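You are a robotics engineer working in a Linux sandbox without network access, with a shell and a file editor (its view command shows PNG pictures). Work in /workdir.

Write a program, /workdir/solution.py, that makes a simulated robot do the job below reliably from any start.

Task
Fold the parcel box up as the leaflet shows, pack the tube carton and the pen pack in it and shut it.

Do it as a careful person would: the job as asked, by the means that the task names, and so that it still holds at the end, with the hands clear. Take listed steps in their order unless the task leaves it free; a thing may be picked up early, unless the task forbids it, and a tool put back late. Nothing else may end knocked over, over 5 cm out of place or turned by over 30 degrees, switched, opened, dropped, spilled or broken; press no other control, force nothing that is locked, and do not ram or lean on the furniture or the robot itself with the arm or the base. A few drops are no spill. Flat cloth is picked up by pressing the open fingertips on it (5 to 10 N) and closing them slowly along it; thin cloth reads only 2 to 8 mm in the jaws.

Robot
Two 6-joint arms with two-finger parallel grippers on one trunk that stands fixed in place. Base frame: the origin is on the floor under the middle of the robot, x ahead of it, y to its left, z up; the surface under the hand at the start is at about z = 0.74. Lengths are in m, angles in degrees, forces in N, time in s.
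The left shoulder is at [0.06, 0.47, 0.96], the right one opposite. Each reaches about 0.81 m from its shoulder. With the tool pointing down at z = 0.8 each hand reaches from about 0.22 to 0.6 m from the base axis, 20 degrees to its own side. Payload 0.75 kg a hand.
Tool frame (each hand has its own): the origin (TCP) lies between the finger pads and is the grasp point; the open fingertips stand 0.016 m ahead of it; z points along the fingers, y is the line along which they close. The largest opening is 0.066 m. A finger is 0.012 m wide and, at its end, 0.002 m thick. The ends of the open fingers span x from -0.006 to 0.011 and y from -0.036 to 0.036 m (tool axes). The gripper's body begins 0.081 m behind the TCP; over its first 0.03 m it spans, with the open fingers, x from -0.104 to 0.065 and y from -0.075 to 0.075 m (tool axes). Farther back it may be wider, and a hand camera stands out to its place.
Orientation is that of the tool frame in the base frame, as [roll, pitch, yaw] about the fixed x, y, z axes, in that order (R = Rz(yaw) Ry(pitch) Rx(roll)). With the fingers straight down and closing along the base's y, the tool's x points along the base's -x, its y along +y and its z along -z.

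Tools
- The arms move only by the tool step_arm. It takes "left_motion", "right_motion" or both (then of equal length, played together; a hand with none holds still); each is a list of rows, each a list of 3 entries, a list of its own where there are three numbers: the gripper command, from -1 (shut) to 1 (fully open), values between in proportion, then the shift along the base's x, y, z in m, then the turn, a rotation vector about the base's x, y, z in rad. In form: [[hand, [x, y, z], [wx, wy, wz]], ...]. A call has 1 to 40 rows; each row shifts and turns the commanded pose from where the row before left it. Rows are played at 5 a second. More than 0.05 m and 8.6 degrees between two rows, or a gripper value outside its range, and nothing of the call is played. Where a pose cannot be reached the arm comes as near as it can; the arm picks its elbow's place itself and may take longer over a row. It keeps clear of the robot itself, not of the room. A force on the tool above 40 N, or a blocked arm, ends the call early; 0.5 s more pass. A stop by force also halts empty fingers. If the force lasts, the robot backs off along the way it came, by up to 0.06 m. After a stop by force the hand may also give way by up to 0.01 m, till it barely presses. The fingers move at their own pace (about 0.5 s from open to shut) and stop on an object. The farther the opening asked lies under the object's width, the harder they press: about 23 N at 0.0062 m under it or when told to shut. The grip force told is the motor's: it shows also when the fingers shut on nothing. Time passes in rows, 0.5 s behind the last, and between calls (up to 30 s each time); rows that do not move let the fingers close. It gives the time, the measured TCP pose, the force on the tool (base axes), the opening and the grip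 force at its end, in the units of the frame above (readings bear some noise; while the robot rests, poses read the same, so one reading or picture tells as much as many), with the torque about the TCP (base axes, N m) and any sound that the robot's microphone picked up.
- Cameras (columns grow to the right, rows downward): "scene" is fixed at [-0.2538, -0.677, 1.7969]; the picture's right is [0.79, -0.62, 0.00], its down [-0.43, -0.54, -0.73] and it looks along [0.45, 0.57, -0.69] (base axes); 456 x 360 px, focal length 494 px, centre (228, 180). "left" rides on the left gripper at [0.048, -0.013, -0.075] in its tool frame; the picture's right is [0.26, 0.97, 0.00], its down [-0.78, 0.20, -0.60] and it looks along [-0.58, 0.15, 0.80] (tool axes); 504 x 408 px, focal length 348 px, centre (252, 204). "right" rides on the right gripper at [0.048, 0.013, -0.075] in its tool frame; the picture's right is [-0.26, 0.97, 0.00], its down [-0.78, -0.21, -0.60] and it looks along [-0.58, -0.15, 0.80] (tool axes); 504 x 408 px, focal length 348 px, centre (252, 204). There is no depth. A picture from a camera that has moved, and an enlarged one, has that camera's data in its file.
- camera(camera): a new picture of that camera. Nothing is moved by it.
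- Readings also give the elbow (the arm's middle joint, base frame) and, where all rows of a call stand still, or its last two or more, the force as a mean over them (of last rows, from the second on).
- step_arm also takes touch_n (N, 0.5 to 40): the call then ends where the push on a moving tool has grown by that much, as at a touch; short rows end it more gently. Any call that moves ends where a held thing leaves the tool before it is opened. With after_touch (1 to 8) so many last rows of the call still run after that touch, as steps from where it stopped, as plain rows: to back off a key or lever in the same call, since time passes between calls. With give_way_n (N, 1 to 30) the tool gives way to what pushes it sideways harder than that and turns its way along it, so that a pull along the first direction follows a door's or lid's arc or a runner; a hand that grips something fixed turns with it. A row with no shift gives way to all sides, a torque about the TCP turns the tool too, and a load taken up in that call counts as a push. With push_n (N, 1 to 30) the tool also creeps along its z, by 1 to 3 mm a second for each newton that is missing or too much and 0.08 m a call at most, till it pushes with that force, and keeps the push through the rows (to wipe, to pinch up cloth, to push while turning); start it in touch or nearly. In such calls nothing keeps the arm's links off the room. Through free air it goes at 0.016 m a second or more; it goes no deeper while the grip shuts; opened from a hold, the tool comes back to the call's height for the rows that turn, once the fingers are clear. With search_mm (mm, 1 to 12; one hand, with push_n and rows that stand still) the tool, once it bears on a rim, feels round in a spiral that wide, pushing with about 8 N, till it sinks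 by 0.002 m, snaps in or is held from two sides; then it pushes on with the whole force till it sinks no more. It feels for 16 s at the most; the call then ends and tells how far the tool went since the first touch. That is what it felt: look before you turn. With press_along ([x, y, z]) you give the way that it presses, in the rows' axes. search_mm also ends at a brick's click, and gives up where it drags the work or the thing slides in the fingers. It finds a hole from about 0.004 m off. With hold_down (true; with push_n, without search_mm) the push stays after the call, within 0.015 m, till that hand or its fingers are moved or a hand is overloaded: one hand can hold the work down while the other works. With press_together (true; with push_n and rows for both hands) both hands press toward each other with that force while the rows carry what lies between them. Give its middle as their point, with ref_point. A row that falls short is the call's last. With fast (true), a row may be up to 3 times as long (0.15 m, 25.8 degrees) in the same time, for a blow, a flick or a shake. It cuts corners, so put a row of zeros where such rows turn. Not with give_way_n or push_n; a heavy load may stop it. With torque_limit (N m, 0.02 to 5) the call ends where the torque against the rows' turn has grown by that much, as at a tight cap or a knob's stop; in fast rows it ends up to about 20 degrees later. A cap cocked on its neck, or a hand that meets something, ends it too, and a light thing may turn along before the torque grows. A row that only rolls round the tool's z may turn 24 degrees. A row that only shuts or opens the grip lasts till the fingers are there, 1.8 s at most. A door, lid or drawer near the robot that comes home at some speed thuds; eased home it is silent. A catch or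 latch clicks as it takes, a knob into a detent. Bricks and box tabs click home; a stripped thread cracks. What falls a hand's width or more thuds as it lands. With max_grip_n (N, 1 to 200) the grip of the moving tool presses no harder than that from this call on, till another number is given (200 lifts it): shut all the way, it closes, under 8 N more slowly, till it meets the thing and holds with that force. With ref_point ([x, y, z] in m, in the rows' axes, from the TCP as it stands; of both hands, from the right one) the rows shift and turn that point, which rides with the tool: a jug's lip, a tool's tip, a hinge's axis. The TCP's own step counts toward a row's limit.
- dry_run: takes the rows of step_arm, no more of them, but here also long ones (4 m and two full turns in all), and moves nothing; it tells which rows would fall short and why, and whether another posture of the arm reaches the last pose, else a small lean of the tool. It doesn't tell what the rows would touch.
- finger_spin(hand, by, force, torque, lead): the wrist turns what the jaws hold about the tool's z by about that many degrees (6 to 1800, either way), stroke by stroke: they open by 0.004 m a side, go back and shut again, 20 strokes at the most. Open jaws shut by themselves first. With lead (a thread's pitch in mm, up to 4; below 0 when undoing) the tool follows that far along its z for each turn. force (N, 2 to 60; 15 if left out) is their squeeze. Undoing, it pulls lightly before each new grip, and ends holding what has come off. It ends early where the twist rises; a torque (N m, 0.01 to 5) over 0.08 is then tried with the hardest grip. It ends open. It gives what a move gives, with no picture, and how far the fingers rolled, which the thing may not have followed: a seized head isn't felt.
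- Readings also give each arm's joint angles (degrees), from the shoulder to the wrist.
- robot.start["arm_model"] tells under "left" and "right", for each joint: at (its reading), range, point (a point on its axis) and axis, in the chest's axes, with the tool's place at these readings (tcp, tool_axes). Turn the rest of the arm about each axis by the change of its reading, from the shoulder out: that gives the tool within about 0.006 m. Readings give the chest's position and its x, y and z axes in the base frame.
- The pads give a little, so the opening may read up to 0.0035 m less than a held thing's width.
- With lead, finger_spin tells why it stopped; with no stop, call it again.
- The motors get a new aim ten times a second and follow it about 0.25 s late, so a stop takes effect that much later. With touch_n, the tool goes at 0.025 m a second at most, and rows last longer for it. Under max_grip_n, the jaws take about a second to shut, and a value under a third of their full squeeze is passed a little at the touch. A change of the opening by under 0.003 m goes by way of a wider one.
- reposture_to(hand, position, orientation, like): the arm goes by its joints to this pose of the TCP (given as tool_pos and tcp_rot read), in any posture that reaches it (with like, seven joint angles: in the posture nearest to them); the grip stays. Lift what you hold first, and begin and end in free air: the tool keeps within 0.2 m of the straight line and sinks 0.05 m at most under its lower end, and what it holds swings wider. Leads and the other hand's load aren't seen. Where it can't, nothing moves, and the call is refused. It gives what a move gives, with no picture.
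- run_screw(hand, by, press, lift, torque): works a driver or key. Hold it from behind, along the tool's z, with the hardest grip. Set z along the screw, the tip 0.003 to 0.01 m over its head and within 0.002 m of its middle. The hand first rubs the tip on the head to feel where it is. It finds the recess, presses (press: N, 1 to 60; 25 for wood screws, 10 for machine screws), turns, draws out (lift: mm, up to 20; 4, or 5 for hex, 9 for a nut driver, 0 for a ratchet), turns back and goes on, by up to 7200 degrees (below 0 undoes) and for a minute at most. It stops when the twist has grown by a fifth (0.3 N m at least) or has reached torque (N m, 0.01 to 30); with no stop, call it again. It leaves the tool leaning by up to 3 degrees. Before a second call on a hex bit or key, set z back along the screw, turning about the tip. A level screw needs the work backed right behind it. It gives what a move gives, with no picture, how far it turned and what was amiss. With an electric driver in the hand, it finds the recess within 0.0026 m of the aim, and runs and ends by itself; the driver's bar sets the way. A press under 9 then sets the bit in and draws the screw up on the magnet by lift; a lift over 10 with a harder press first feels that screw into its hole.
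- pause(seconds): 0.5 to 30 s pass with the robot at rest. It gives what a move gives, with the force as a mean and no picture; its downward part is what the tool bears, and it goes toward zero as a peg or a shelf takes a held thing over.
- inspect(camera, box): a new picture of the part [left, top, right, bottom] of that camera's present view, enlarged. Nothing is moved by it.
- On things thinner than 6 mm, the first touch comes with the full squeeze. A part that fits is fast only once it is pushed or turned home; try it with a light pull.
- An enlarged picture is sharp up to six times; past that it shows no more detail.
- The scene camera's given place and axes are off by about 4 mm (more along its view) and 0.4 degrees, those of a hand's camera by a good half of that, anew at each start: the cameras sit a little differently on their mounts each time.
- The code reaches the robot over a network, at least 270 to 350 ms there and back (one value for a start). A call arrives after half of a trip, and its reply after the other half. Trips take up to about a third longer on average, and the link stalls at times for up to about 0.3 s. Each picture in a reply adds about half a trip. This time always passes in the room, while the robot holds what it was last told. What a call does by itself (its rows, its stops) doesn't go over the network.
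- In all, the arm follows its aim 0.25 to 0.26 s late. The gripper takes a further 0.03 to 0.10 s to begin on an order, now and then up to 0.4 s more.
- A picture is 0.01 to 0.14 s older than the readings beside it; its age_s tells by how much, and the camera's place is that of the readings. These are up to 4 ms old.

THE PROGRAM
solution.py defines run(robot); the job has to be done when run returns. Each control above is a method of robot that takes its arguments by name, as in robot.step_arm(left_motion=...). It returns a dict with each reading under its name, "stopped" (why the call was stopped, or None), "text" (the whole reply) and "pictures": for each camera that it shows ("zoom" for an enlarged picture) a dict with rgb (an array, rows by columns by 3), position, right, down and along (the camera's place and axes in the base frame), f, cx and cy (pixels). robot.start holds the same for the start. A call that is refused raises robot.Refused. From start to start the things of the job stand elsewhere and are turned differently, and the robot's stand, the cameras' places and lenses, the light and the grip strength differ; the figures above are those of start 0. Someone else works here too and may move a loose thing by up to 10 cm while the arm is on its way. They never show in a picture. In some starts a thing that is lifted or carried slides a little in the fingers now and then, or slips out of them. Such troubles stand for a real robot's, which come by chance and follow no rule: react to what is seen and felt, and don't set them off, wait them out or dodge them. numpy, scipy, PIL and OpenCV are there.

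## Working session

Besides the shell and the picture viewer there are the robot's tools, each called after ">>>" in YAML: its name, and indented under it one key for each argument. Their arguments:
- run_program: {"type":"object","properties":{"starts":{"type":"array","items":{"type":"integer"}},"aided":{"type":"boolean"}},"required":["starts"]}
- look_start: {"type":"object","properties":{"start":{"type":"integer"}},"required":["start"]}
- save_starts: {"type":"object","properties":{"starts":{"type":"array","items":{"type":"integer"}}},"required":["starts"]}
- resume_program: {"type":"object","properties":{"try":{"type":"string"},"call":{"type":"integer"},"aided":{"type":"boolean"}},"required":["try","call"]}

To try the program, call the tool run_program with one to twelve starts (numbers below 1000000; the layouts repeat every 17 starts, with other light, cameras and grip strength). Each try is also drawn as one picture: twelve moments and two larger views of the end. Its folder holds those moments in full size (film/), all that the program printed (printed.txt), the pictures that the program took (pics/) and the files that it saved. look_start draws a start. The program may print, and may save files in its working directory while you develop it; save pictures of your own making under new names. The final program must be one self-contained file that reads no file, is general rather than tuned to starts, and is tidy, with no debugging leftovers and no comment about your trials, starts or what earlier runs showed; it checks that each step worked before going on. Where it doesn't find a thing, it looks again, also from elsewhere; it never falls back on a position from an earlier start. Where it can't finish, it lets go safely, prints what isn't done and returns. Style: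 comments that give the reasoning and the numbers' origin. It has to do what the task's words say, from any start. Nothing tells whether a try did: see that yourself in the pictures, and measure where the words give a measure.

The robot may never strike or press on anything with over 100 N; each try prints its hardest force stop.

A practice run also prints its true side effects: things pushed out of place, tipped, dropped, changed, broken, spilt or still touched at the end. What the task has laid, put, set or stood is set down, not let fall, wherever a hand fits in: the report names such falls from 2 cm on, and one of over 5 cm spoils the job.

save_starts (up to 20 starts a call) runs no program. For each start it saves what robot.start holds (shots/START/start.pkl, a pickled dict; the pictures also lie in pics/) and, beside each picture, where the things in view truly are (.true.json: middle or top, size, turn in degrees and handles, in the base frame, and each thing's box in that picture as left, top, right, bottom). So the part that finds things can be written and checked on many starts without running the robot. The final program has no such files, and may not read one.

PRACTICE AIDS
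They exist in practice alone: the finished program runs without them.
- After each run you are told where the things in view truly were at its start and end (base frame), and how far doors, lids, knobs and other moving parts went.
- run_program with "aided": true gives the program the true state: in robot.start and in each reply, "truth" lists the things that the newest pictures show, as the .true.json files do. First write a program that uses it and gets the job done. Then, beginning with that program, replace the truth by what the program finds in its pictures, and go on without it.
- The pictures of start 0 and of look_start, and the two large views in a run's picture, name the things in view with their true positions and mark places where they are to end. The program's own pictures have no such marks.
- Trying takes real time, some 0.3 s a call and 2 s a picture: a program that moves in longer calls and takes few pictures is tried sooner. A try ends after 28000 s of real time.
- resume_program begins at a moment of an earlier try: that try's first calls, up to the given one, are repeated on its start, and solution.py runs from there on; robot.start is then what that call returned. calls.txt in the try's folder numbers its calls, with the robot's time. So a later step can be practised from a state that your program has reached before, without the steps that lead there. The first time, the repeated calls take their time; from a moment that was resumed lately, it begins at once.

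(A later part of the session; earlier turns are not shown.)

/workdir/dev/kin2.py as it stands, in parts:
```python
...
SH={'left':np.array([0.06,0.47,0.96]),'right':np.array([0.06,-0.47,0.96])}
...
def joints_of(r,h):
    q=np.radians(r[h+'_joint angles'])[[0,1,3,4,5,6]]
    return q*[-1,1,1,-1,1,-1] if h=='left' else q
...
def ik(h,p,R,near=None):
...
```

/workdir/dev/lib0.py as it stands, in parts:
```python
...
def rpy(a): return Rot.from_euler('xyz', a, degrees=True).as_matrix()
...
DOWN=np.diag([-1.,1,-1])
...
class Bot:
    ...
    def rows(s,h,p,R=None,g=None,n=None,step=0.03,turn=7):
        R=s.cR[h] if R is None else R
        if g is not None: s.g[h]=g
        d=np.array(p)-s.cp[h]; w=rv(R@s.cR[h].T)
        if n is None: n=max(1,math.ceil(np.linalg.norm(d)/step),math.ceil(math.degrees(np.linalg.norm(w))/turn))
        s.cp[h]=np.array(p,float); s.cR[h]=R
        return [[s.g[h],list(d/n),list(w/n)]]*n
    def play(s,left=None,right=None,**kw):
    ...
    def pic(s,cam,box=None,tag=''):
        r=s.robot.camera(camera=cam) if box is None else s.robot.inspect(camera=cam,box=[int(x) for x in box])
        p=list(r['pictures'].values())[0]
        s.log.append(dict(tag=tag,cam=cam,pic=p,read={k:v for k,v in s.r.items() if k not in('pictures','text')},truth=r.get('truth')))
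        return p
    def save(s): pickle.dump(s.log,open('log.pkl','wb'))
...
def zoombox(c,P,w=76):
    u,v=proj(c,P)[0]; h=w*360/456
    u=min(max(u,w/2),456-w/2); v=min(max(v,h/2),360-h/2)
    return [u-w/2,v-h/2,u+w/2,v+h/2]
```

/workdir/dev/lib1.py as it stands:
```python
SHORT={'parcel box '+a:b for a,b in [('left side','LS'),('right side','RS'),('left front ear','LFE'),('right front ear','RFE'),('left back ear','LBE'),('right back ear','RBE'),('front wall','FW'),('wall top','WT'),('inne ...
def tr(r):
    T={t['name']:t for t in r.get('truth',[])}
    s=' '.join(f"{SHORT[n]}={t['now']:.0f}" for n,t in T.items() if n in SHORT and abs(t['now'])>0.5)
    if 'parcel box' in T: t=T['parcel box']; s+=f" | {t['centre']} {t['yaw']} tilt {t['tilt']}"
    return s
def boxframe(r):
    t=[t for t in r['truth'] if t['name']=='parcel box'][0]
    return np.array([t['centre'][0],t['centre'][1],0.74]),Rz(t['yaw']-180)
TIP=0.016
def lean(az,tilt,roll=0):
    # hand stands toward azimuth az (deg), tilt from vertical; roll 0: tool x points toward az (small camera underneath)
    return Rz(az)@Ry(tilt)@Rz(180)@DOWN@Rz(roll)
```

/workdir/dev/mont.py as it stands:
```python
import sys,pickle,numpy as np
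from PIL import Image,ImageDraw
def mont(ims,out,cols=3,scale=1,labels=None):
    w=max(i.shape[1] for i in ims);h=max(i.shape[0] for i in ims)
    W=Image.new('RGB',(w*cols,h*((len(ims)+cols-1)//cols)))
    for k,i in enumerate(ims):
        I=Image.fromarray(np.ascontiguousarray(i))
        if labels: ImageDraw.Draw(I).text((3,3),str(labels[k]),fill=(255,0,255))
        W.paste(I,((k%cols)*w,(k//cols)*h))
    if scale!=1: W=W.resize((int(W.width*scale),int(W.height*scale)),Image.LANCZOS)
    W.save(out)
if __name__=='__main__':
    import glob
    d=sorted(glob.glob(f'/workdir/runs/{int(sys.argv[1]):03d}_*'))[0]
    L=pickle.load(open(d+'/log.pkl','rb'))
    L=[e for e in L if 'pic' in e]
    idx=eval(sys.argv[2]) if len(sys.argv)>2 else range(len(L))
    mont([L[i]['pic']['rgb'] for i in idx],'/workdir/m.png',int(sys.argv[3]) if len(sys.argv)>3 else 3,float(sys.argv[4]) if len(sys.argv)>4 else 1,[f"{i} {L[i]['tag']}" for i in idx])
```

>>> run_program:
  starts: [1,2,13]
  aided: true

```text
start 1: the program ran to its end; ended at 61 s after 40 calls; force stops 0; side effects: none; picture: runs/007_start1/film.png
truly, at the start (base frame, m): parcel box middle [0.424, 0.027, 0.741], turned 172.0 degrees; tube carton middle [0.349, 0.321, 0.749], turned -64.0 degrees; parcel box inside top [0.424, 0.025, 0.743], turned 172.0 degrees; pen pack middle [0.441, -0.358, 0.749], turned 44.0 degrees; parcel box right front ear middle [0.326, 0.148, 0.741], turned to -0.0 degrees (shut 90.0, open 0.0); parcel box inner wall middle [0.445, 0.181, 0.741], turned to 0.0 degrees (shut 90.0, open 0.0); parcel box wall top middle [0.442, 0.156, 0.741], turned to -0.0 degrees (shut 90.0, open 0.0); parcel box front wall middle [0.438, 0.13, 0.741], turned to -0.0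 degrees (shut 90.0, open 0.0); parcel box right lid wing middle [0.294, -0.164, 0.741], turned to 0.0 degrees (shut 90.0, open 0.0); parcel box lid middle [0.398, -0.175, 0.741], turned to 0.0 degrees (shut 90.0, open 0.0); parcel box back wall middle [0.411, -0.077, 0.741], turned to -0.0 degrees (shut 90.0, open 0.0); parcel box left front ear middle [0.552, 0.117, 0.741], turned to -0.0 degrees (shut 90.0, open 0.0); parcel box lid flap middle [0.385, -0.269, 0.741], turned to 0.0 degrees (shut 90.0, open 0.0); parcel box left lid wing middle [0.501, -0.191, 0.741], turned to 0.0 degrees (shut 90.0, open 0.0); parcel box left side middle [0.538, 0.012, 0.741], turned to 0.0 degrees (shut 90.0, open 0.0); parcel box left back ear middle [0.524, -0.091, 0.741], turned to 0.0 degrees (shut 90.0, open 0.0)
truly, at the end (base frame, m): parcel box middle [0.424, 0.027, 0.741], turned 172.0 degrees; tube carton middle [0.349, 0.321, 0.749], turned -64.0 degrees; parcel box inside top [0.424, 0.025, 0.743], turned 172.0 degrees; pen pack middle [0.441, -0.358, 0.749], turned 44.0 degrees; parcel box front wall middle [0.438, 0.13, 0.741], turned to -0.0 degrees (shut 90.0, open 0.0); parcel box wall top middle [0.442, 0.156, 0.741], turned to -0.0 degrees (shut 90.0, open 0.0); parcel box lid middle [0.398, -0.175, 0.741], turned to 0.0 degrees (shut 90.0, open 0.0); parcel box inner wall middle [0.445, 0.181, 0.741], turned to 0.0 degrees (shut 90.0, open 0.0); parcel box back wall middle [0.411, -0.077, 0.741], turned to -0.0 degrees (shut 90.0, open 0.0); parcel box right lid wing middle [0.294, -0.164, 0.741], turned to 0.0 degrees (shut 90.0, open 0.0); parcel box right front ear middle [0.326, 0.148, 0.741], turned to -0.0 degrees (shut 90.0, open 0.0); parcel box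 right back ear middle [0.298, -0.061, 0.741], turned to 0.0 degrees (shut 90.0, open 0.0); parcel box right side middle [0.311, 0.042, 0.741], turned to 0.0 degrees (shut 90.0, open 0.0); parcel box lid flap middle [0.385, -0.269, 0.741], turned to 0.0 degrees (shut 90.0, open 0.0); parcel box left front ear middle [0.552, 0.117, 0.741], turned to -0.0 degrees (shut 90.0, open 0.0); parcel box left lid wing middle [0.501, -0.191, 0.741], turned to 0.0 degrees (shut 90.0, open 0.0)
truly, parts that move: parcel box right front ear turns from 90 (shut) to 0 (open) degrees: -0 at the start, -0 to -0 on the way, -0 at the end; parcel box inner wall turns from 90 (shut) to 0 (open) degrees: 0 at the start, 0 to 0 on the way, 0 at the end; parcel box wall top turns from 90 (shut) to 0 (open) degrees: -0 at the start, -0 to -0 on the way, -0 at the end; parcel box front wall turns from 90 (shut) to 0 (open) degrees: -0 at the start, -0 to -0 on the way, -0 at the end; parcel box right lid wing turns from 90 (shut) to 0 (open) degrees: 0 at the start, 0 to 0 on the way, 0 at the end; parcel box lid turns from 90 (shut) to 0 (open) degrees: 0 at the start, 0 to 0 on the way, 0 at the end; parcel box back wall turns from 90 (shut) to 0 (open) degrees: -0 at the start, -0 to -0 on the way, -0 at the end; parcel box left front ear turns from 90 (shut) to 0 (open) degrees: -0 at the start, -0 to -0 on the way, -0 at the end

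start 2: the program ran to its end; ended at 61 s after 40 calls; force stops 0; side effects: none; picture: runs/007_start2/film.png
truly, at the start (base frame, m): parcel box middle [0.446, 0.064, 0.741], turned 171.0 degrees; tube carton middle [0.328, 0.384, 0.749], turned -169.0 degrees; parcel box inside top [0.446, 0.063, 0.743], turned 171.0 degrees; pen pack middle [0.369, -0.331, 0.749], turned 126.0 degrees; parcel box right front ear middle [0.349, 0.187, 0.741], turned to -0.0 degrees (shut 90.0, open 0.0); parcel box right side middle [0.333, 0.081, 0.741], turned to 0.0 degrees (shut 90.0, open 0.0); parcel box right lid wing middle [0.313, -0.124, 0.741], turned to 0.0 degrees (shut 90.0, open 0.0); parcel box right back ear middle [0.318, -0.021, 0.741], turned to 0.0 degrees (shut 90.0, open 0.0); parcel box front wall middle [0.462, 0.168, 0.741], turned to -0.0 degrees (shut 90.0, open 0.0); parcel box wall top middle [0.466, 0.193, 0.741], turned to -0.0 degrees (shut 90.0, open 0.0); parcel box inner wall middle [0.469, 0.218, 0.741], turned to 0.0 degrees (shut 90.0, open 0.0); parcel box lid middle [0.416, -0.137, 0.741], turned to 0.0 degrees (shut 90.0, open 0.0); parcel box lid flap middle [0.402, -0.23, 0.741], turned to 0.0 degrees (shut 90.0, open 0.0); parcel box back wall middle [0.431, -0.039, 0.741], turned to -0.0 degrees (shut 90.0, open 0.0); parcel box left front ear middle [0.575, 0.153, 0.741], turned to -0.0 degrees (shut 90.0, open 0.0); parcel box left side middle [0.559, 0.047, 0.741], turned to 0.0 degrees (shut 90.0, open 0.0)
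truly, at the end (base frame, m): parcel box middle [0.446, 0.064, 0.741], turned 171.0 degrees; tube carton middle [0.328, 0.384, 0.749], turned -169.0 degrees; parcel box inside top [0.446, 0.063, 0.743], turned 171.0 degrees; pen pack middle [0.369, -0.331, 0.749], turned 126.0 degrees; parcel box lid middle [0.416, -0.137, 0.741], turned to 0.0 degrees (shut 90.0, open 0.0); parcel box right lid wing middle [0.313, -0.124, 0.741], turned to 0.0 degrees (shut 90.0, open 0.0); parcel box front wall middle [0.462, 0.168, 0.741], turned to -0.0 degrees (shut 90.0, open 0.0); parcel box right front ear middle [0.349, 0.187, 0.741], turned to -0.0 degrees (shut 90.0, open 0.0); parcel box right side middle [0.333, 0.081, 0.741], turned to 0.0 degrees (shut 90.0, open 0.0); parcel box wall top middle [0.466, 0.193, 0.741], turned to -0.0 degrees (shut 90.0, open 0.0); parcel box lid flap middle [0.402, -0.23, 0.741], turned to 0.0 degrees (shut 90.0, open 0.0); parcel box inner wall middle [0.469, 0.218, 0.741], turned to 0.0 degrees (shut 90.0, open 0.0); parcel box back wall middle [0.431, -0.039, 0.741], turned to -0.0 degrees (shut 90.0, open 0.0); parcel box right back ear middle [0.318, -0.021, 0.741], turned to 0.0 degrees (shut 90.0, open 0.0); parcel box left lid wing middle [0.519, -0.155, 0.741], turned to 0.0 degrees (shut 90.0, open 0.0); parcel box left front ear middle [0.575, 0.153, 0.741], turned to -0.0 degrees (shut 90.0, open 0.0)
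truly, parts that move: parcel box right front ear turns from 90 (shut) to 0 (open) degrees: -0 at the start, -0 to -0 on the way, -0 at the end; parcel box right side turns from 90 (shut) to 0 (open) degrees: 0 at the start, 0 to 0 on the way, 0 at the end; parcel box right lid wing turns from 90 (shut) to 0 (open) degrees: 0 at the start, 0 to 0 on the way, 0 at the end; parcel box right back ear turns from 90 (shut) to 0 (open) degrees: 0 at the start, 0 to 0 on the way, 0 at the end; parcel box front wall turns from 90 (shut) to 0 (open) degrees: -0 at the start, -0 to -0 on the way, -0 at the end; parcel box wall top turns from 90 (shut) to 0 (open) degrees: -0 at the start, -0 to -0 on the way, -0 at the end; parcel box inner wall turns from 90 (shut) to 0 (open) degrees: 0 at the start, 0 to 0 on the way, 0 at the end; parcel box lid turns from 90 (shut) to 0 (open) degrees: 0 at the start, 0 to 0 on the way, 0 at the end

start 13: the program ran to its end; ended at 58 s after 40 calls; force stops 0; side effects: none; picture: runs/007_start13/film.png
truly, at the start (base frame, m): parcel box middle [0.415, 0.093, 0.741], turned 170.0 degrees; tube carton middle [0.453, 0.344, 0.749], turned -149.0 degrees; parcel box inside top [0.414, 0.091, 0.743], turned 170.0 degrees; pen pack middle [0.489, -0.32, 0.749], turned -141.0 degrees; parcel box right front ear middle [0.32, 0.217, 0.741], turned to -0.0 degrees (shut 90.0, open 0.0); parcel box front wall middle [0.432, 0.196, 0.741], turned to -0.0 degrees (shut 90.0, open 0.0); parcel box wall top middle [0.437, 0.221, 0.741], turned to -0.0 degrees (shut 90.0, open 0.0); parcel box inner wall middle [0.441, 0.246, 0.741], turned to 0.0 degrees (shut 90.0, open 0.0); parcel box right side middle [0.302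, 0.112, 0.741], turned to 0.0 degrees (shut 90.0, open 0.0); parcel box left front ear middle [0.545, 0.179, 0.741], turned to -0.0 degrees (shut 90.0, open 0.0); parcel box right back ear middle [0.285, 0.01, 0.741], turned to 0.0 degrees (shut 90.0, open 0.0); parcel box left side middle [0.527, 0.074, 0.741], turned to 0.0 degrees (shut 90.0, open 0.0); parcel box back wall middle [0.397, -0.01, 0.741], turned to -0.0 degrees (shut 90.0, open 0.0); parcel box right lid wing middle [0.277, -0.093, 0.741], turned to 0.0 degrees (shut 90.0, open 0.0); parcel box lid middle [0.381, -0.107, 0.741], turned to 0.0 degrees (shut 90.0, open 0.0); parcel box left back ear middle [0.51, -0.028, 0.741], turned to 0.0 degrees (shut 90.0, open 0.0)
truly, at the end (base frame, m): parcel box middle [0.415, 0.093, 0.741], turned 170.0 degrees; tube carton middle [0.453, 0.344, 0.749], turned -149.0 degrees; parcel box inside top [0.414, 0.091, 0.743], turned 170.0 degrees; pen pack middle [0.489, -0.32, 0.749], turned -141.0 degrees; parcel box lid middle [0.381, -0.107, 0.741], turned to 0.0 degrees (shut 90.0, open 0.0); parcel box front wall middle [0.432, 0.196, 0.741], turned to -0.0 degrees (shut 90.0, open 0.0); parcel box lid flap middle [0.365, -0.2, 0.741], turned to 0.0 degrees (shut 90.0, open 0.0); parcel box wall top middle [0.437, 0.221, 0.741], turned to -0.0 degrees (shut 90.0, open 0.0); parcel box right lid wing middle [0.277, -0.093, 0.741], turned to 0.0 degrees (shut 90.0, open 0.0); parcel box right side middle [0.302, 0.112, 0.741], turned to 0.0 degrees (shut 90.0, open 0.0); parcel box inner wall middle [0.441, 0.246, 0.741], turned to 0.0 degrees (shut 90.0, open 0.0); parcel box left lid wing middle [0.483, -0.128, 0.741], turned to 0.0 degrees (shut 90.0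, open 0.0); parcel box right front ear middle [0.32, 0.217, 0.741], turned to -0.0 degrees (shut 90.0, open 0.0); parcel box back wall middle [0.397, -0.01, 0.741], turned to -0.0 degrees (shut 90.0, open 0.0); parcel box left side middle [0.527, 0.074, 0.741], turned to 0.0 degrees (shut 90.0, open 0.0); parcel box left front ear middle [0.545, 0.179, 0.741], turned to -0.0 degrees (shut 90.0, open 0.0)
truly, parts that move: parcel box right front ear turns from 90 (shut) to 0 (open) degrees: -0 at the start, -0 to -0 on the way, -0 at the end; parcel box front wall turns from 90 (shut) to 0 (open) degrees: -0 at the start, -0 to -0 on the way, -0 at the end; parcel box wall top turns from 90 (shut) to 0 (open) degrees: -0 at the start, -0 to -0 on the way, -0 at the end; parcel box inner wall turns from 90 (shut) to 0 (open) degrees: 0 at the start, 0 to 0 on the way, 0 at the end; parcel box right side turns from 90 (shut) to 0 (open) degrees: 0 at the start, 0 to 0 on the way, 0 at the end; parcel box left front ear turns from 90 (shut) to 0 (open) degrees: -0 at the start, -0 to -0 on the way, -0 at the end; parcel box right back ear turns from 90 (shut) to 0 (open) degrees: 0 at the start, 0 to 0 on the way, 0 at the end; parcel box left side turns from 90 (shut) to 0 (open) degrees: 0 at the start, 0 to 0 on the way, 0 at the end
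```

```bash
cd /workdir; cat > dev/t.py <<'EOF'
exec(open('dev/lib0.py').read());exec(open('dev/kin2.py').read())
import glob
np.set_printoptions(precision=2)
for f in sorted(glob.glob('runs/00[789]*/log.pkl')):
  D=pickle.load(open(f,'rb'));print(f)
  for i,e in enumerate(D):
    if '007' not in f and i not in (8,20,28,31,32,34): continue
    r=e['read'];o=[]
    for h in SH:
        q=joints_of(r,h);qc=ik(h,e['cp'][h],e['cR'][h],q);qm=ik(h,np.array(r[h+'_tool_pos']),rpy(r[h+'_tcp_rot']),q)
        o.append(np.degrees(qm-qc).round(2))
    print(i,e['tag'],*o,r['left_ft_force'])
EOF
python3 dev/t.py
```

```text
runs/007_start1/log.pkl
0 start [ 0.25 -0.18 -0.65  1.01  2.42 -1.05] [-0.49 -0.56 -0.37 -1.21  2.45  0.85] [-1.2, 1.6, 1.0]
1 step [ 0.38  0.37 -1.15  0.32  2.98 -0.21] [-0.4  -0.12 -0.73 -1.37  2.75  1.03] [1.3, 0.5, 0.5]
2 step [ 0.23  0.79 -1.55  1.18  3.13 -1.13] [-0.39  0.33 -0.88 -1.64  2.69  1.52] [2.1, -1.7, -1.5]
3 step [ 0.44  1.15 -1.39  0.33  3.08 -0.06] [-0.42  0.7  -0.85 -1.17  2.8   0.86] [2.4, -1.7, -1.2]
4 step [ 0.18  1.17 -1.21  0.85  2.59 -0.81] [-0.56  0.96 -1.11 -1.07  3.08  0.53] [1.8, -1.5, -1.2]
5 step [ 0.39  1.41 -1.56  0.46  2.95 -0.43] [-0.43  0.95 -0.77 -0.41  2.41  0.31] [1.9, -1.6, -1.4]
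6 step [ 0.38  1.3  -1.37  0.45  2.93 -0.32] [-0.56  1.03 -1.18 -0.96  2.95  0.82] [2.6, -2.1, -1.6]
7 step [ 0.54  1.14 -1.16 -0.08  3.01  0.53] [-0.4   0.83 -1.11 -1.62  3.14  1.11] [2.3, -1.3, -2.0]
8 step [ 0.41  1.39 -1.6   0.46  3.34 -0.33] [-0.5   0.84 -0.83 -0.86  2.68  0.59] [2.5, -1.6, -2.3]
9 step [ 0.54  0.85 -1.21  1.47  2.98 -1.23] [-0.84  0.39 -0.36 -1.29  2.33  0.71] [0.6, -0.6, -1.8]
10 step [ 0.63  0.44 -0.78  0.66  2.58 -0.37] [-0.79 -0.01 -0.09 -0.49  2.23  0.01] [-0.2, 0.1, -1.7]
11 step [ 0.67  0.04 -0.65  0.71  2.64 -0.44] [-0.72 -0.42 -0.21 -0.82  2.51  0.3 ] [-1.8, 1.2, 0.5]
12 step [ 0.49 -0.22 -0.55  1.21  2.54 -1.01] [-0.79 -0.5  -0.27 -1.38  2.64  0.79] [-1.8, 1.3, 0.5]
13 step [ 0.57 -0.27 -0.22  0.15  2.18  0.01] [-0.58 -0.5  -0.17 -1.34  2.34  1.15] [-3.0, 1.4, -0.2]
14 step [ 0.5  -0.16 -0.52  0.93  2.31 -0.67] [-0.58 -0.37 -0.49 -1.96  2.6   1.98] [-2.5, 1.4, 0.2]
15 step [ 0.75 -0.23 -0.46  0.29  2.55  0.05] [-0.7  -0.62 -0.17 -1.32  2.25  1.03] [-1.4, 1.3, -0.8]
16 step [ 0.44 -0.21 -0.42  0.77  2.26 -0.49] [-0.61 -0.55 -0.13 -1.41  2.13  1.06] [-1.9, 1.8, -0.4]
17 step [ 0.72 -0.06 -0.37  0.16  2.23  0.15] [-0.83 -0.68  0.01 -1.02  2.43  0.39] [-2.5, 2.3, 0.1]
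18 step [ 0.65 -0.05 -0.53  0.39  2.62 -0.21] [-0.89 -0.57 -0.01 -0.9   2.47  0.21] [-1.0, 1.5, 1.1]
19 step [ 0.55 -0.16 -0.54  0.95  2.39 -0.57] [-0.84 -0.62 -0.07 -1.05  2.52  0.44] [-1.8, 1.4, 0.6]
20 step [ 0.85 -0.23 -0.35  0.31  2.31  0.12] [-0.94 -0.36 -0.05 -0.72  2.34  0.16] [-2.4, 1.0, 1.5]
21 step [ 0.43  0.23 -0.86  0.67  2.89 -0.6 ] [-0.49  0.05 -0.44 -1.14  2.44  0.92] [-1.7, 1.9, -0.2]
22 step [ 0.69  0.59 -1.23  0.45  3.23 -0.48] [-0.29  0.46 -0.78 -0.93  2.65  0.65] [1.1, -0.8, -0.8]
23 step [ 0.54  1.01 -1.35  0.07  3.16  0.09] [-0.28  0.86 -0.83 -0.74  2.59  0.86] [1.5, -1.4, -1.8]
24 step [ 0.29  1.17 -1.28  0.93  2.93 -0.93] [-0.24  0.99 -0.95 -1.53  2.87  1.33] [3.5, -2.1, -2.0]
25 step [ 0.35  1.16 -1.28  0.56  3.08 -0.38] [-0.2   0.86 -0.73 -0.82  2.63  0.74] [3.7, -1.6, -1.6]
26 step [ 0.38  1.19 -1.19  0.26  3.02 -0.23] [-0.23  0.83 -0.72 -1.06  2.62  1.18] [1.3, -1.2, -2.3]
27 step [ 0.41  1.24 -1.38  0.08  3.02 -0.47] [-0.21  0.86 -0.81 -0.98  2.73  0.93] [2.2, -2.1, -0.9]
28 step [ 0.28  1.21 -1.43  0.79  2.99 -0.89] [-0.28  0.88 -0.69 -1.13  2.45  0.98] [3.4, -1.9, -1.1]
29 pause [ 0.31  1.09 -1.34  0.75  2.93 -0.82] [-0.33  0.77 -0.65 -1.36  2.53  1.04] [2.1, -0.9, -1.6]
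30 pause [ 0.33  1.02 -1.32  0.79  2.98 -0.86] [-0.35  0.68 -0.63 -1.45  2.6   1.11] [3.1, -1.1, -0.6]
31 pause [ 0.36  0.92 -1.22  0.71  2.9  -0.75] [-0.36  0.63 -0.58 -1.38  2.52  1.03] [2.2, -1.6, -1.6]
32 big [ 0.58 -0.36 -0.38  0.86  2.32 -0.55] [-0.8  -0.52 -0.26 -1.59  2.47  1.07] [-1.5, 2.5, 0.7]
33 pause [ 0.59 -0.24 -0.53  0.45  2.42 -0.46] [-0.78 -0.45 -0.44 -1.8   2.64  1.31] [-0.7, 1.0, 1.0]
34 big [ 0.57  0.92 -1.01  0.05  3.06  0.29] [-0.27  1.07 -1.02 -1.2   2.81  1.33] [3.9, -2.9, -1.6]
35 pause [ 0.59  0.85 -1.    0.5   3.06 -0.03] [-0.27  1.   -0.9  -1.05  2.67  1.18] [2.8, -1.3, -1.3]
36 big [ 0.84 -0.25 -0.4   0.64  2.69  0.15] [-0.76 -0.29 -0.26 -1.19  2.36  0.51] [-2.0, 1.2, 0.1]
37 pause [ 0.87 -0.22 -0.48  0.49  2.76  0.27] [-0.76 -0.26 -0.28 -1.    2.33  0.46] [-2.1, 1.4, 0.9]
38 big [ 0.44  1.13 -1.18  0.31  2.95 -0.31] [-0.44  0.73 -0.98 -1.76  3.24  1.64] [3.1, -1.4, -1.3]
39 pause [ 0.44  1.11 -1.15  0.7   2.88 -0.58] [-0.51  0.66 -0.8  -1.66  3.24  1.25] [2.6, -1.9, -2.7]
runs/007_start13/log.pkl
0 start [ 0.28 -0.06 -0.61  0.97  2.47 -0.74] [-0.08 -0.68 -0.75 -2.45  2.63  2.22] [-2.2, 0.6, 0.6]
1 step [ 0.14  0.38 -1.04  0.48  2.34 -0.76] [-0.22 -0.18 -1.04 -1.99  2.97  1.85] [0.3, -0.2, 0.1]
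2 step [ 0.26  0.75 -1.32  0.38  2.75 -0.42] [-0.21  0.17 -0.76 -1.31  2.84  1.06] [1.4, -1.3, -0.6]
3 step [ 0.07  1.1  -1.02  0.71  2.5  -0.53] [-0.08  0.52 -0.85 -1.85  3.1   1.82] [1.3, -0.6, -0.6]
4 step [ 0.    1.27 -1.01  0.67  2.24 -0.82] [ 0.    0.83 -0.97 -2.28  3.15  2.45] [2.1, -1.5, -1.9]
5 step [ 0.14  1.44 -1.41  1.27  2.74 -1.4 ] [-0.18  0.82 -0.92 -1.56  3.17  1.44] [0.8, -1.1, -1.3]
6 step [ 0.13  1.46 -1.35  0.75  2.8  -0.53] [-0.23  0.76 -0.83 -1.52  3.02  1.28] [2.2, -2.0, -1.9]
7 step [ 0.09  1.35 -1.19  0.74  2.56 -0.84] [-0.03  0.86 -1.08 -2.62  3.06  2.67] [2.2, -1.9, -1.6]
8 step [ 0.17  1.43 -1.15  0.38  2.64 -0.06] [-0.23  0.69 -0.76 -1.64  3.09  1.37] [2.5, -1.8, -2.3]
9 step [ 0.55  1.01 -0.72  0.21  2.18  0.33] [-0.41  0.2  -0.31 -2.35  2.68  1.99] [0.7, 0.1, -1.2]
10 step [ 0.38  0.6  -0.48  0.67  1.96 -0.71] [-0.41 -0.24 -0.05 -2.47  2.61  2.08] [-2.1, 0.9, -0.8]
11 step [ 0.42  0.18 -0.43  0.34  2.   -0.32] [-0.48 -0.59 -0.12 -2.29  2.75  2.17] [-1.1, 0.9, 0.8]
12 step [ 0.28 -0.2  -0.46  1.16  2.09 -0.99] [-0.34 -0.72 -0.17 -2.27  2.59  2.09] [-1.4, 2.1, -0.4]
13 step [ 0.48  0.01 -0.75  1.04  2.5  -0.85] [-0.4  -0.66 -0.04 -1.51  2.42  1.39] [-1.3, 1.1, 1.1]
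14 step [ 0.54 -0.08 -0.49  0.31  2.33 -0.03] [-0.33 -0.71 -0.26 -2.72  2.69  2.46] [-1.7, 0.8, 0.4]
15 step [ 0.36 -0.07 -0.38  0.82  1.98 -0.68] [-0.51 -0.58  0.07 -1.47  2.35  1.14] [-2.6, 1.8, -0.1]
16 step [ 0.45 -0.09 -0.5   0.82  2.01 -0.79] [-0.36 -0.48 -0.19 -1.97  2.56  1.88] [-2.7, 1.9, 0.3]
17 step [ 0.6  -0.12 -0.5   0.92  2.2  -0.79] [-0.6  -0.64  0.12 -0.99  2.29  0.82] [-3.0, 1.7, 1.7]
18 step [ 0.44  0.   -0.39  0.34  2.02 -0.36] [-0.48 -0.58  0.11 -1.47  2.24  1.3 ] [-1.5, 2.7, 1.4]
19 step [ 0.53 -0.1  -0.18 -0.12  1.84  0.19] [-0.56 -0.64  0.17 -1.16  2.15  1.07] [-1.5, 1.0, 0.4]
20 step [ 0.71 -0.06 -0.15 -0.15  2.04  0.38] [-0.52 -0.65  0.14 -1.33  2.17  1.17] [-1.7, 1.1, 0.8]
21 step [ 0.24  0.41 -0.63 -0.05  2.21 -0.04] [-0.29 -0.24 -0.26 -0.76  2.59  0.87] [0.8, -0.7, -0.3]
22 step [ 0.23  0.81 -1.01 -0.05  2.43 -0.23] [-0.39  0.19 -0.72 -0.92  3.01  0.85] [0.8, -1.5, -0.5]
23 step [ 0.04  1.23 -1.09  0.72  2.58 -0.53] [-0.29  0.56 -0.99 -1.57  3.12  1.22] [2.2, -1.7, -1.3]
24 step [ 0.18  1.33 -1.05  0.78  2.37 -0.64] [-0.16  0.92 -1.12 -2.23  3.06  2.15] [2.0, -1.7, -1.3]
25 step [ 0.38  1.33 -0.87  0.06  2.44 -0.11] [-0.1   0.82 -0.8  -1.88  2.66  2.12] [2.6, -1.7, -1.7]
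26 step [ 0.14  1.31 -1.24  0.46  2.69 -0.36] [-0.08  0.61 -0.93 -2.7   2.95  2.7 ] [2.2, -1.7, -1.4]
27 step [ 0.17  1.28 -1.03  0.38  2.47 -0.52] [-0.24  0.77 -0.9  -1.77  3.21  1.74] [2.6, -1.8, -0.9]
28 step [ 0.14  1.35 -1.01  0.11  2.56 -0.07] [-0.12  0.75 -0.77 -1.61  2.96  1.94] [1.9, -1.9, -2.4]
29 pause [ 0.19  1.23 -0.92  0.05  2.51  0.02] [-0.15  0.63 -0.62 -1.75  2.92  1.71] [3.1, -2.7, -1.6]
30 pause [ 0.18  1.13 -0.9   0.35  2.54 -0.25] [-0.17  0.53 -0.55 -1.71  2.86  1.66] [0.9, -1.7, -1.6]
31 pause [ 0.2   1.05 -0.86  0.31  2.48 -0.21] [-0.15  0.54 -0.64 -1.85  2.92  1.81] [1.6, -1.4, -2.0]
32 big [ 0.47 -0.06 -0.36  0.66  2.08 -0.18] [-0.26 -0.53  0.05 -1.85  2.    1.56] [-3.0, 2.1, 1.3]
33 pause [ 0.45 -0.03 -0.42  0.71  2.1  -0.25] [-0.25 -0.5  -0.04 -1.93  2.04  1.66] [-2.0, 1.4, 1.0]
34 big [ 0.13  1.38 -0.99  0.59  2.52 -0.51] [-0.23  0.78 -0.81 -1.48  3.19  1.55] [2.2, -1.3, -1.0]
35 pause [ 0.14  1.31 -0.92  0.66  2.43 -0.45] [-0.21  0.73 -0.77 -1.75  3.17  1.79] [2.7, -0.8, -1.7]
36 big [ 0.45  0.02 -0.47  0.61  2.18 -0.27] [-0.51 -0.41 -0.19 -1.84  2.39  1.19] [-2.0, 1.3, 0.7]
37 pause [ 0.42  0.05 -0.56  0.68  2.21 -0.38] [-0.44 -0.39 -0.26 -1.94  2.4   1.35] [-1.1, 2.2, -0.4]
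38 big [ 0.07  1.35 -1.26  0.88  2.82 -1.03] [-0.38  1.01 -1.18 -1.21  3.33  1.15] [2.8, -2.2, -2.1]
39 pause [ 0.16  1.34 -1.25  0.97  2.86 -0.91] [-0.39  0.97 -1.13 -1.2   3.33  1.12] [3.0, -2.0, -1.6]
runs/007_start2/log.pkl
0 start [ 0.23 -0.56 -0.1   0.86  2.24 -0.68] [-0.4  -0.73 -0.9  -2.    2.86  1.65] [-1.1, 0.2, 2.4]
1 step [ 0.28 -0.11 -0.44  0.25  2.49 -0.53] [-0.32 -0.21 -0.93 -0.94  2.72  0.88] [-0.6, 0.1, 0.9]
2 step [ 0.36  0.28 -0.84  0.32  2.78 -0.27] [-0.45  0.12 -1.03 -1.05  3.05  1.06] [1.5, -0.6, -0.4]
3 step [ 0.32  0.7  -0.99  0.45  2.95 -0.37] [-0.11  0.55 -1.27 -2.48  3.22  2.42] [2.3, -1.9, -1.0]
4 step [ 0.38  1.08 -0.84  0.91  2.68 -0.97] [-0.22  0.9  -1.03 -1.91  2.79  2.  ] [3.0, -1.8, -1.7]
5 step [ 0.46  1.18 -0.96  0.12  2.92 -0.19] [-0.32  0.88 -0.96 -1.36  2.97  1.22] [2.0, -1.0, -2.3]
6 step [ 0.21  1.03 -0.84  0.59  2.81 -0.5 ] [-0.26  0.85 -1.16 -2.14  3.21  2.14] [3.4, -2.1, -1.7]
7 step [ 0.12  0.85 -0.75  1.15  2.6  -1.03] [-0.29  0.64 -1.03 -2.44  2.96  2.08] [3.6, -2.4, -2.5]
8 step [ 0.32  0.97 -0.93  0.35  3.02 -0.43] [-0.26  0.76 -1.19 -2.24  3.09  2.24] [2.2, -1.9, -0.6]
9 step [ 0.64  0.49 -0.39  0.17  2.41  0.36] [-0.54  0.33 -0.81 -2.22  2.77  1.55] [2.0, -1.9, -0.5]
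10 step [ 0.5   0.11 -0.09  0.55  2.26  0.26] [-0.36 -0.11 -0.35 -2.13  2.41  1.79] [-0.6, 0.1, -1.0]
11 step [ 0.41 -0.3   0.32  0.88  2.11 -0.56] [-0.26 -0.47 -0.17 -2.79  2.47  2.73] [-2.4, 1.6, 0.9]
12 step [ 0.5  -0.68  0.26  0.59  2.28 -0.4 ] [-0.47 -0.55 -0.31 -2.51  2.79  2.15] [-3.0, 1.8, 0.5]
13 step [ 0.48 -0.55  0.24  0.44  2.08 -0.42] [-0.52 -0.59 -0.2  -2.17  2.7   1.85] [-2.0, 1.6, 0.9]
14 step [ 0.62 -0.4   0.1   0.58  2.38 -0.37] [-0.58 -0.46 -0.27 -1.68  2.69  1.22] [-1.4, 1.7, 0.8]
15 step [ 0.6  -0.5   0.23  0.28  2.1   0.12] [-0.62 -0.52 -0.07 -1.21  2.52  0.77] [-2.0, 2.2, 1.0]
16 step [ 0.68 -0.42 -0.02  0.31  2.47  0.23] [-0.6  -0.42 -0.29 -1.89  2.84  1.52] [-2.7, 2.3, 0.0]
17 step [ 0.55 -0.48  0.15  0.18  2.17  0.02] [-0.43 -0.62  0.07 -1.94  2.38  1.75] [-1.7, 2.1, 0.1]
18 step [ 0.67 -0.43  0.14  0.31  2.48 -0.01] [-0.57 -0.5  -0.05 -1.6   2.45  1.36] [-2.3, 1.5, 0.5]
19 step [ 0.58 -0.51  0.23  0.12  2.21  0.24] [-0.66 -0.42  0.09 -0.9   2.22  0.63] [-2.3, 2.3, 0.6]
20 step [ 0.65 -0.42  0.15  0.1   2.35  0.1 ] [-0.56 -0.48 -0.14 -1.75  2.57  1.72] [-2.4, 2.2, 0.9]
21 step [ 0.27 -0.03 -0.35  0.48  2.76 -0.41] [-0.22 -0.06 -0.62 -1.74  2.87  1.99] [-0.7, -0.8, -0.7]
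22 step [ 0.19  0.43 -0.57  0.3   2.32 -0.5 ] [-0.16  0.37 -1.03 -1.71  2.79  1.91] [2.2, -1.7, -1.1]
23 step [ 0.28  0.78 -0.87  0.66  2.74 -0.76] [-0.15  0.7  -1.2  -2.35  2.95  2.27] [3.0, -2.0, -1.4]
24 step [ 0.33  1.07 -0.67  0.04  2.64 -0.12] [-0.3   1.05 -1.28 -1.75  3.18  1.67] [3.6, -2.4, -2.1]
25 step [ 0.56  1.08 -0.7  -0.31  2.78  0.68] [-0.28  1.01 -1.36 -2.06  3.33  2.06] [2.5, -2.8, -2.1]
26 step [ 0.11  1.02 -0.74  0.91  2.39 -1.  ] [-0.29  0.92 -0.92 -1.59  2.72  1.48] [3.2, -2.6, -2.3]
27 step [ 0.24  0.93 -0.52  0.19  2.33 -0.04] [-0.18  0.91 -1.24 -2.08  3.08  1.99] [3.0, -2.1, -1.7]
28 step [ 0.26  1.2  -0.89  0.94  2.8  -0.71] [-0.37  0.85 -1.1  -2.05  3.05  2.03] [1.8, -2.4, -1.7]
29 pause [ 0.31  0.92 -0.5   0.08  2.43 -0.15] [-0.4   0.69 -0.93 -2.19  2.93  2.08] [2.5, -1.8, -2.4]
30 pause [ 0.31  0.83 -0.44  0.12  2.46 -0.18] [-0.33  0.58 -0.81 -2.4   2.78  2.3 ] [2.1, -1.7, -1.5]
31 pause [ 0.31  0.79 -0.39  0.04  2.35 -0.11] [-0.35  0.5  -0.73 -2.39  2.79  2.27] [1.6, -1.6, -0.7]
32 big [ 0.5  -0.55  0.13  1.07  2.27 -0.66] [-0.47 -0.58  0.23 -1.18  2.    0.59] [-2.8, 1.9, -0.4]
33 pause [ 0.5  -0.5   0.02  1.1   2.37 -0.61] [-0.47 -0.55  0.17 -1.04  2.    0.58] [-2.0, 1.4, 1.4]
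34 big [ 0.33  1.07 -0.97  0.64  2.99 -0.71] [-0.34  0.91 -1.09 -1.69  2.87  1.52] [2.7, -2.7, -1.8]
35 pause [ 0.33  0.99 -0.84  0.67  2.88 -0.6 ] [-0.35  0.83 -1.03 -1.96  2.87  1.73] [2.1, -2.0, -3.1]
36 big [ 0.57 -0.49  0.15  0.38  2.31 -0.06] [-0.62 -0.63  0.31 -0.77  2.1   0.31] [-1.7, 1.5, 0.9]
37 pause [ 0.55 -0.46  0.01  0.45  2.43 -0.37] [-0.61 -0.6   0.23 -0.66  2.11  0.35] [-2.2, 2.1, -0.1]
38 big [ 0.23  0.97 -0.86  0.85  2.78 -0.74] [-0.15  0.78 -0.92 -1.91  2.67  2.06] [1.5, -1.9, -1.8]
39 pause [ 0.24  0.91 -0.78  0.82  2.77 -0.68] [-0.18  0.73 -0.83 -1.83  2.66  1.95] [2.8, -1.9, -1.6]
```

```bash
cd /workdir
cat > dev/e6.py <<'EOF'
def run(robot):
    b=Bot(robot); sc=robot.start['pictures']['scene']
    park={'left':[0.25,0.5,1.0],'right':[0.25,-0.42,1.0]}
    b.play(left=b.rows('left',park['left'],DOWN),right=b.rows('right',park['right'],DOWN))
    b.pic('scene'); b.r=robot.pause(seconds=0.5)
    o,B=boxframe(b.r)
    b.pic('scene',zoombox(sc,o+B@[0,-0.07,0],200))
    for h,s,c in(('left',1,o+B@[0,0.04,0]),('right',-1,o+B@[0,-0.14,0])):
        for az,tilt,roll,d in [(120,0,0,.22),(120,20,0,.22),(120,0,0,.22),(120,-15,0,.22),(120,0,0,.22),(120,0,-60,.22),(120,20,-60,.2),(90,30,-90,.2),(90,30,-30,.2),(90,30,30,.2),(90,30,90,.2),(140,30,60,.18),(180,30,30,.18),(180,30,-40,.18),(60,30,0,.15),(90,45,60,.1),(90,30,0,.1),(120,10,0,.1)]:
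            R=lean(s*az,tilt,s*roll)
            p=c-(R@[-0.58,0,0.8])*d*0.6-R[:,2]*d*0.4
            q=ik(h,p,R)
            if q is None: print('skip',h,az,tilt,roll); continue
            b.play(**{h:b.rows(h,p,R,1)})
            b.pic(h,tag=f'{az} {tilt} {roll}')
        b.play(**{h:b.rows(h,park[h],DOWN)})
    b.save()
EOF
cat dev/lib0.py dev/kin2.py dev/lib1.py dev/e6.py > solution.py
```

```text
(no output)
```

>>> run_program:
  starts: [1]
  aided: true

```text
start 1: the program ran to its end; ended at 119 s after 78 calls; force stops 0; side effects: none; picture: runs/008_start1/film.png
truly, at the start (base frame, m): parcel box middle [0.424, 0.027, 0.741], turned 172.0 degrees; tube carton middle [0.349, 0.321, 0.749], turned -64.0 degrees; parcel box inside top [0.424, 0.025, 0.743], turned 172.0 degrees; pen pack middle [0.441, -0.358, 0.749], turned 44.0 degrees; parcel box right front ear middle [0.326, 0.148, 0.741], turned to -0.0 degrees (shut 90.0, open 0.0); parcel box inner wall middle [0.445, 0.181, 0.741], turned to 0.0 degrees (shut 90.0, open 0.0); parcel box wall top middle [0.442, 0.156, 0.741], turned to -0.0 degrees (shut 90.0, open 0.0); parcel box front wall middle [0.438, 0.13, 0.741], turned to -0.0 degrees (shut 90.0, open 0.0); parcel box right lid wing middle [0.294, -0.164, 0.741], turned to 0.0 degrees (shut 90.0, open 0.0); parcel box lid middle [0.398, -0.175, 0.741], turned to 0.0 degrees (shut 90.0, open 0.0); parcel box back wall middle [0.411, -0.077, 0.741], turned to -0.0 degrees (shut 90.0, open 0.0); parcel box left front ear middle [0.552, 0.117, 0.741], turned to -0.0 degrees (shut 90.0, open 0.0); parcel box lid flap middle [0.385, -0.269, 0.741], turned to 0.0 degrees (shut 90.0, open 0.0); parcel box left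 lid wing middle [0.501, -0.191, 0.741], turned to 0.0 degrees (shut 90.0, open 0.0); parcel box left side middle [0.538, 0.012, 0.741], turned to 0.0 degrees (shut 90.0, open 0.0); parcel box left back ear middle [0.524, -0.091, 0.741], turned to 0.0 degrees (shut 90.0, open 0.0)
truly, at the end (base frame, m): parcel box middle [0.424, 0.026, 0.742], turned 173.0 degrees; tube carton middle [0.349, 0.321, 0.749], turned -64.0 degrees; parcel box inside top [0.424, 0.025, 0.743], turned 173.0 degrees; pen pack middle [0.441, -0.358, 0.749], turned 44.0 degrees; parcel box right lid wing middle [0.294, -0.164, 0.741], turned to 0.0 degrees (shut 90.0, open 0.0); parcel box lid flap middle [0.385, -0.269, 0.741], turned to 0.0 degrees (shut 90.0, open 0.0); parcel box lid middle [0.398, -0.175, 0.741], turned to 0.0 degrees (shut 90.0, open 0.0); parcel box right back ear middle [0.298, -0.062, 0.742], turned to 0.0 degrees (shut 90.0, open 0.0); parcel box back wall middle [0.411, -0.077, 0.742], turned to -0.0 degrees (shut 90.0, open 0.0); parcel box left lid wing middle [0.501, -0.192, 0.741], turned to 0.0 degrees (shut 90.0, open 0.0); parcel box right front ear middle [0.325, 0.147, 0.742], turned to -0.0 degrees (shut 90.0, open 0.0); parcel box right side middle [0.311, 0.041, 0.742], turned to -0.0 degrees (shut 90.0, open 0.0)
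truly, parts that move: parcel box right front ear turns from 90 (shut) to 0 (open) degrees: -0 at the start, -0 to -0 on the way, -0 at the end; parcel box inner wall turns from 90 (shut) to 0 (open) degrees: 0 at the start, 0 to 0 on the way, 0 at the end; parcel box wall top turns from 90 (shut) to 0 (open) degrees: -0 at the start, -0 to -0 on the way, 0 at the end; parcel box front wall turns from 90 (shut) to 0 (open) degrees: -0 at the start, -0 to -0 on the way, -0 at the end; parcel box right lid wing turns from 90 (shut) to 0 (open) degrees: 0 at the start, 0 to 0 on the way, 0 at the end; parcel box lid turns from 90 (shut) to 0 (open) degrees: 0 at the start, 0 to 0 on the way, 0 at the end; parcel box back wall turns from 90 (shut) to 0 (open) degrees: -0 at the start, -0 to -0 on the way, -0 at the end; parcel box left front ear turns from 90 (shut) to 0 (open) degrees: -0 at the start, -0 to -0 on the way, -0 at the end
```

```bash
cd /workdir; python3 dev/mont.py 8 "range(2,len(L))" 8 0.45
```

```text
(no output)
```

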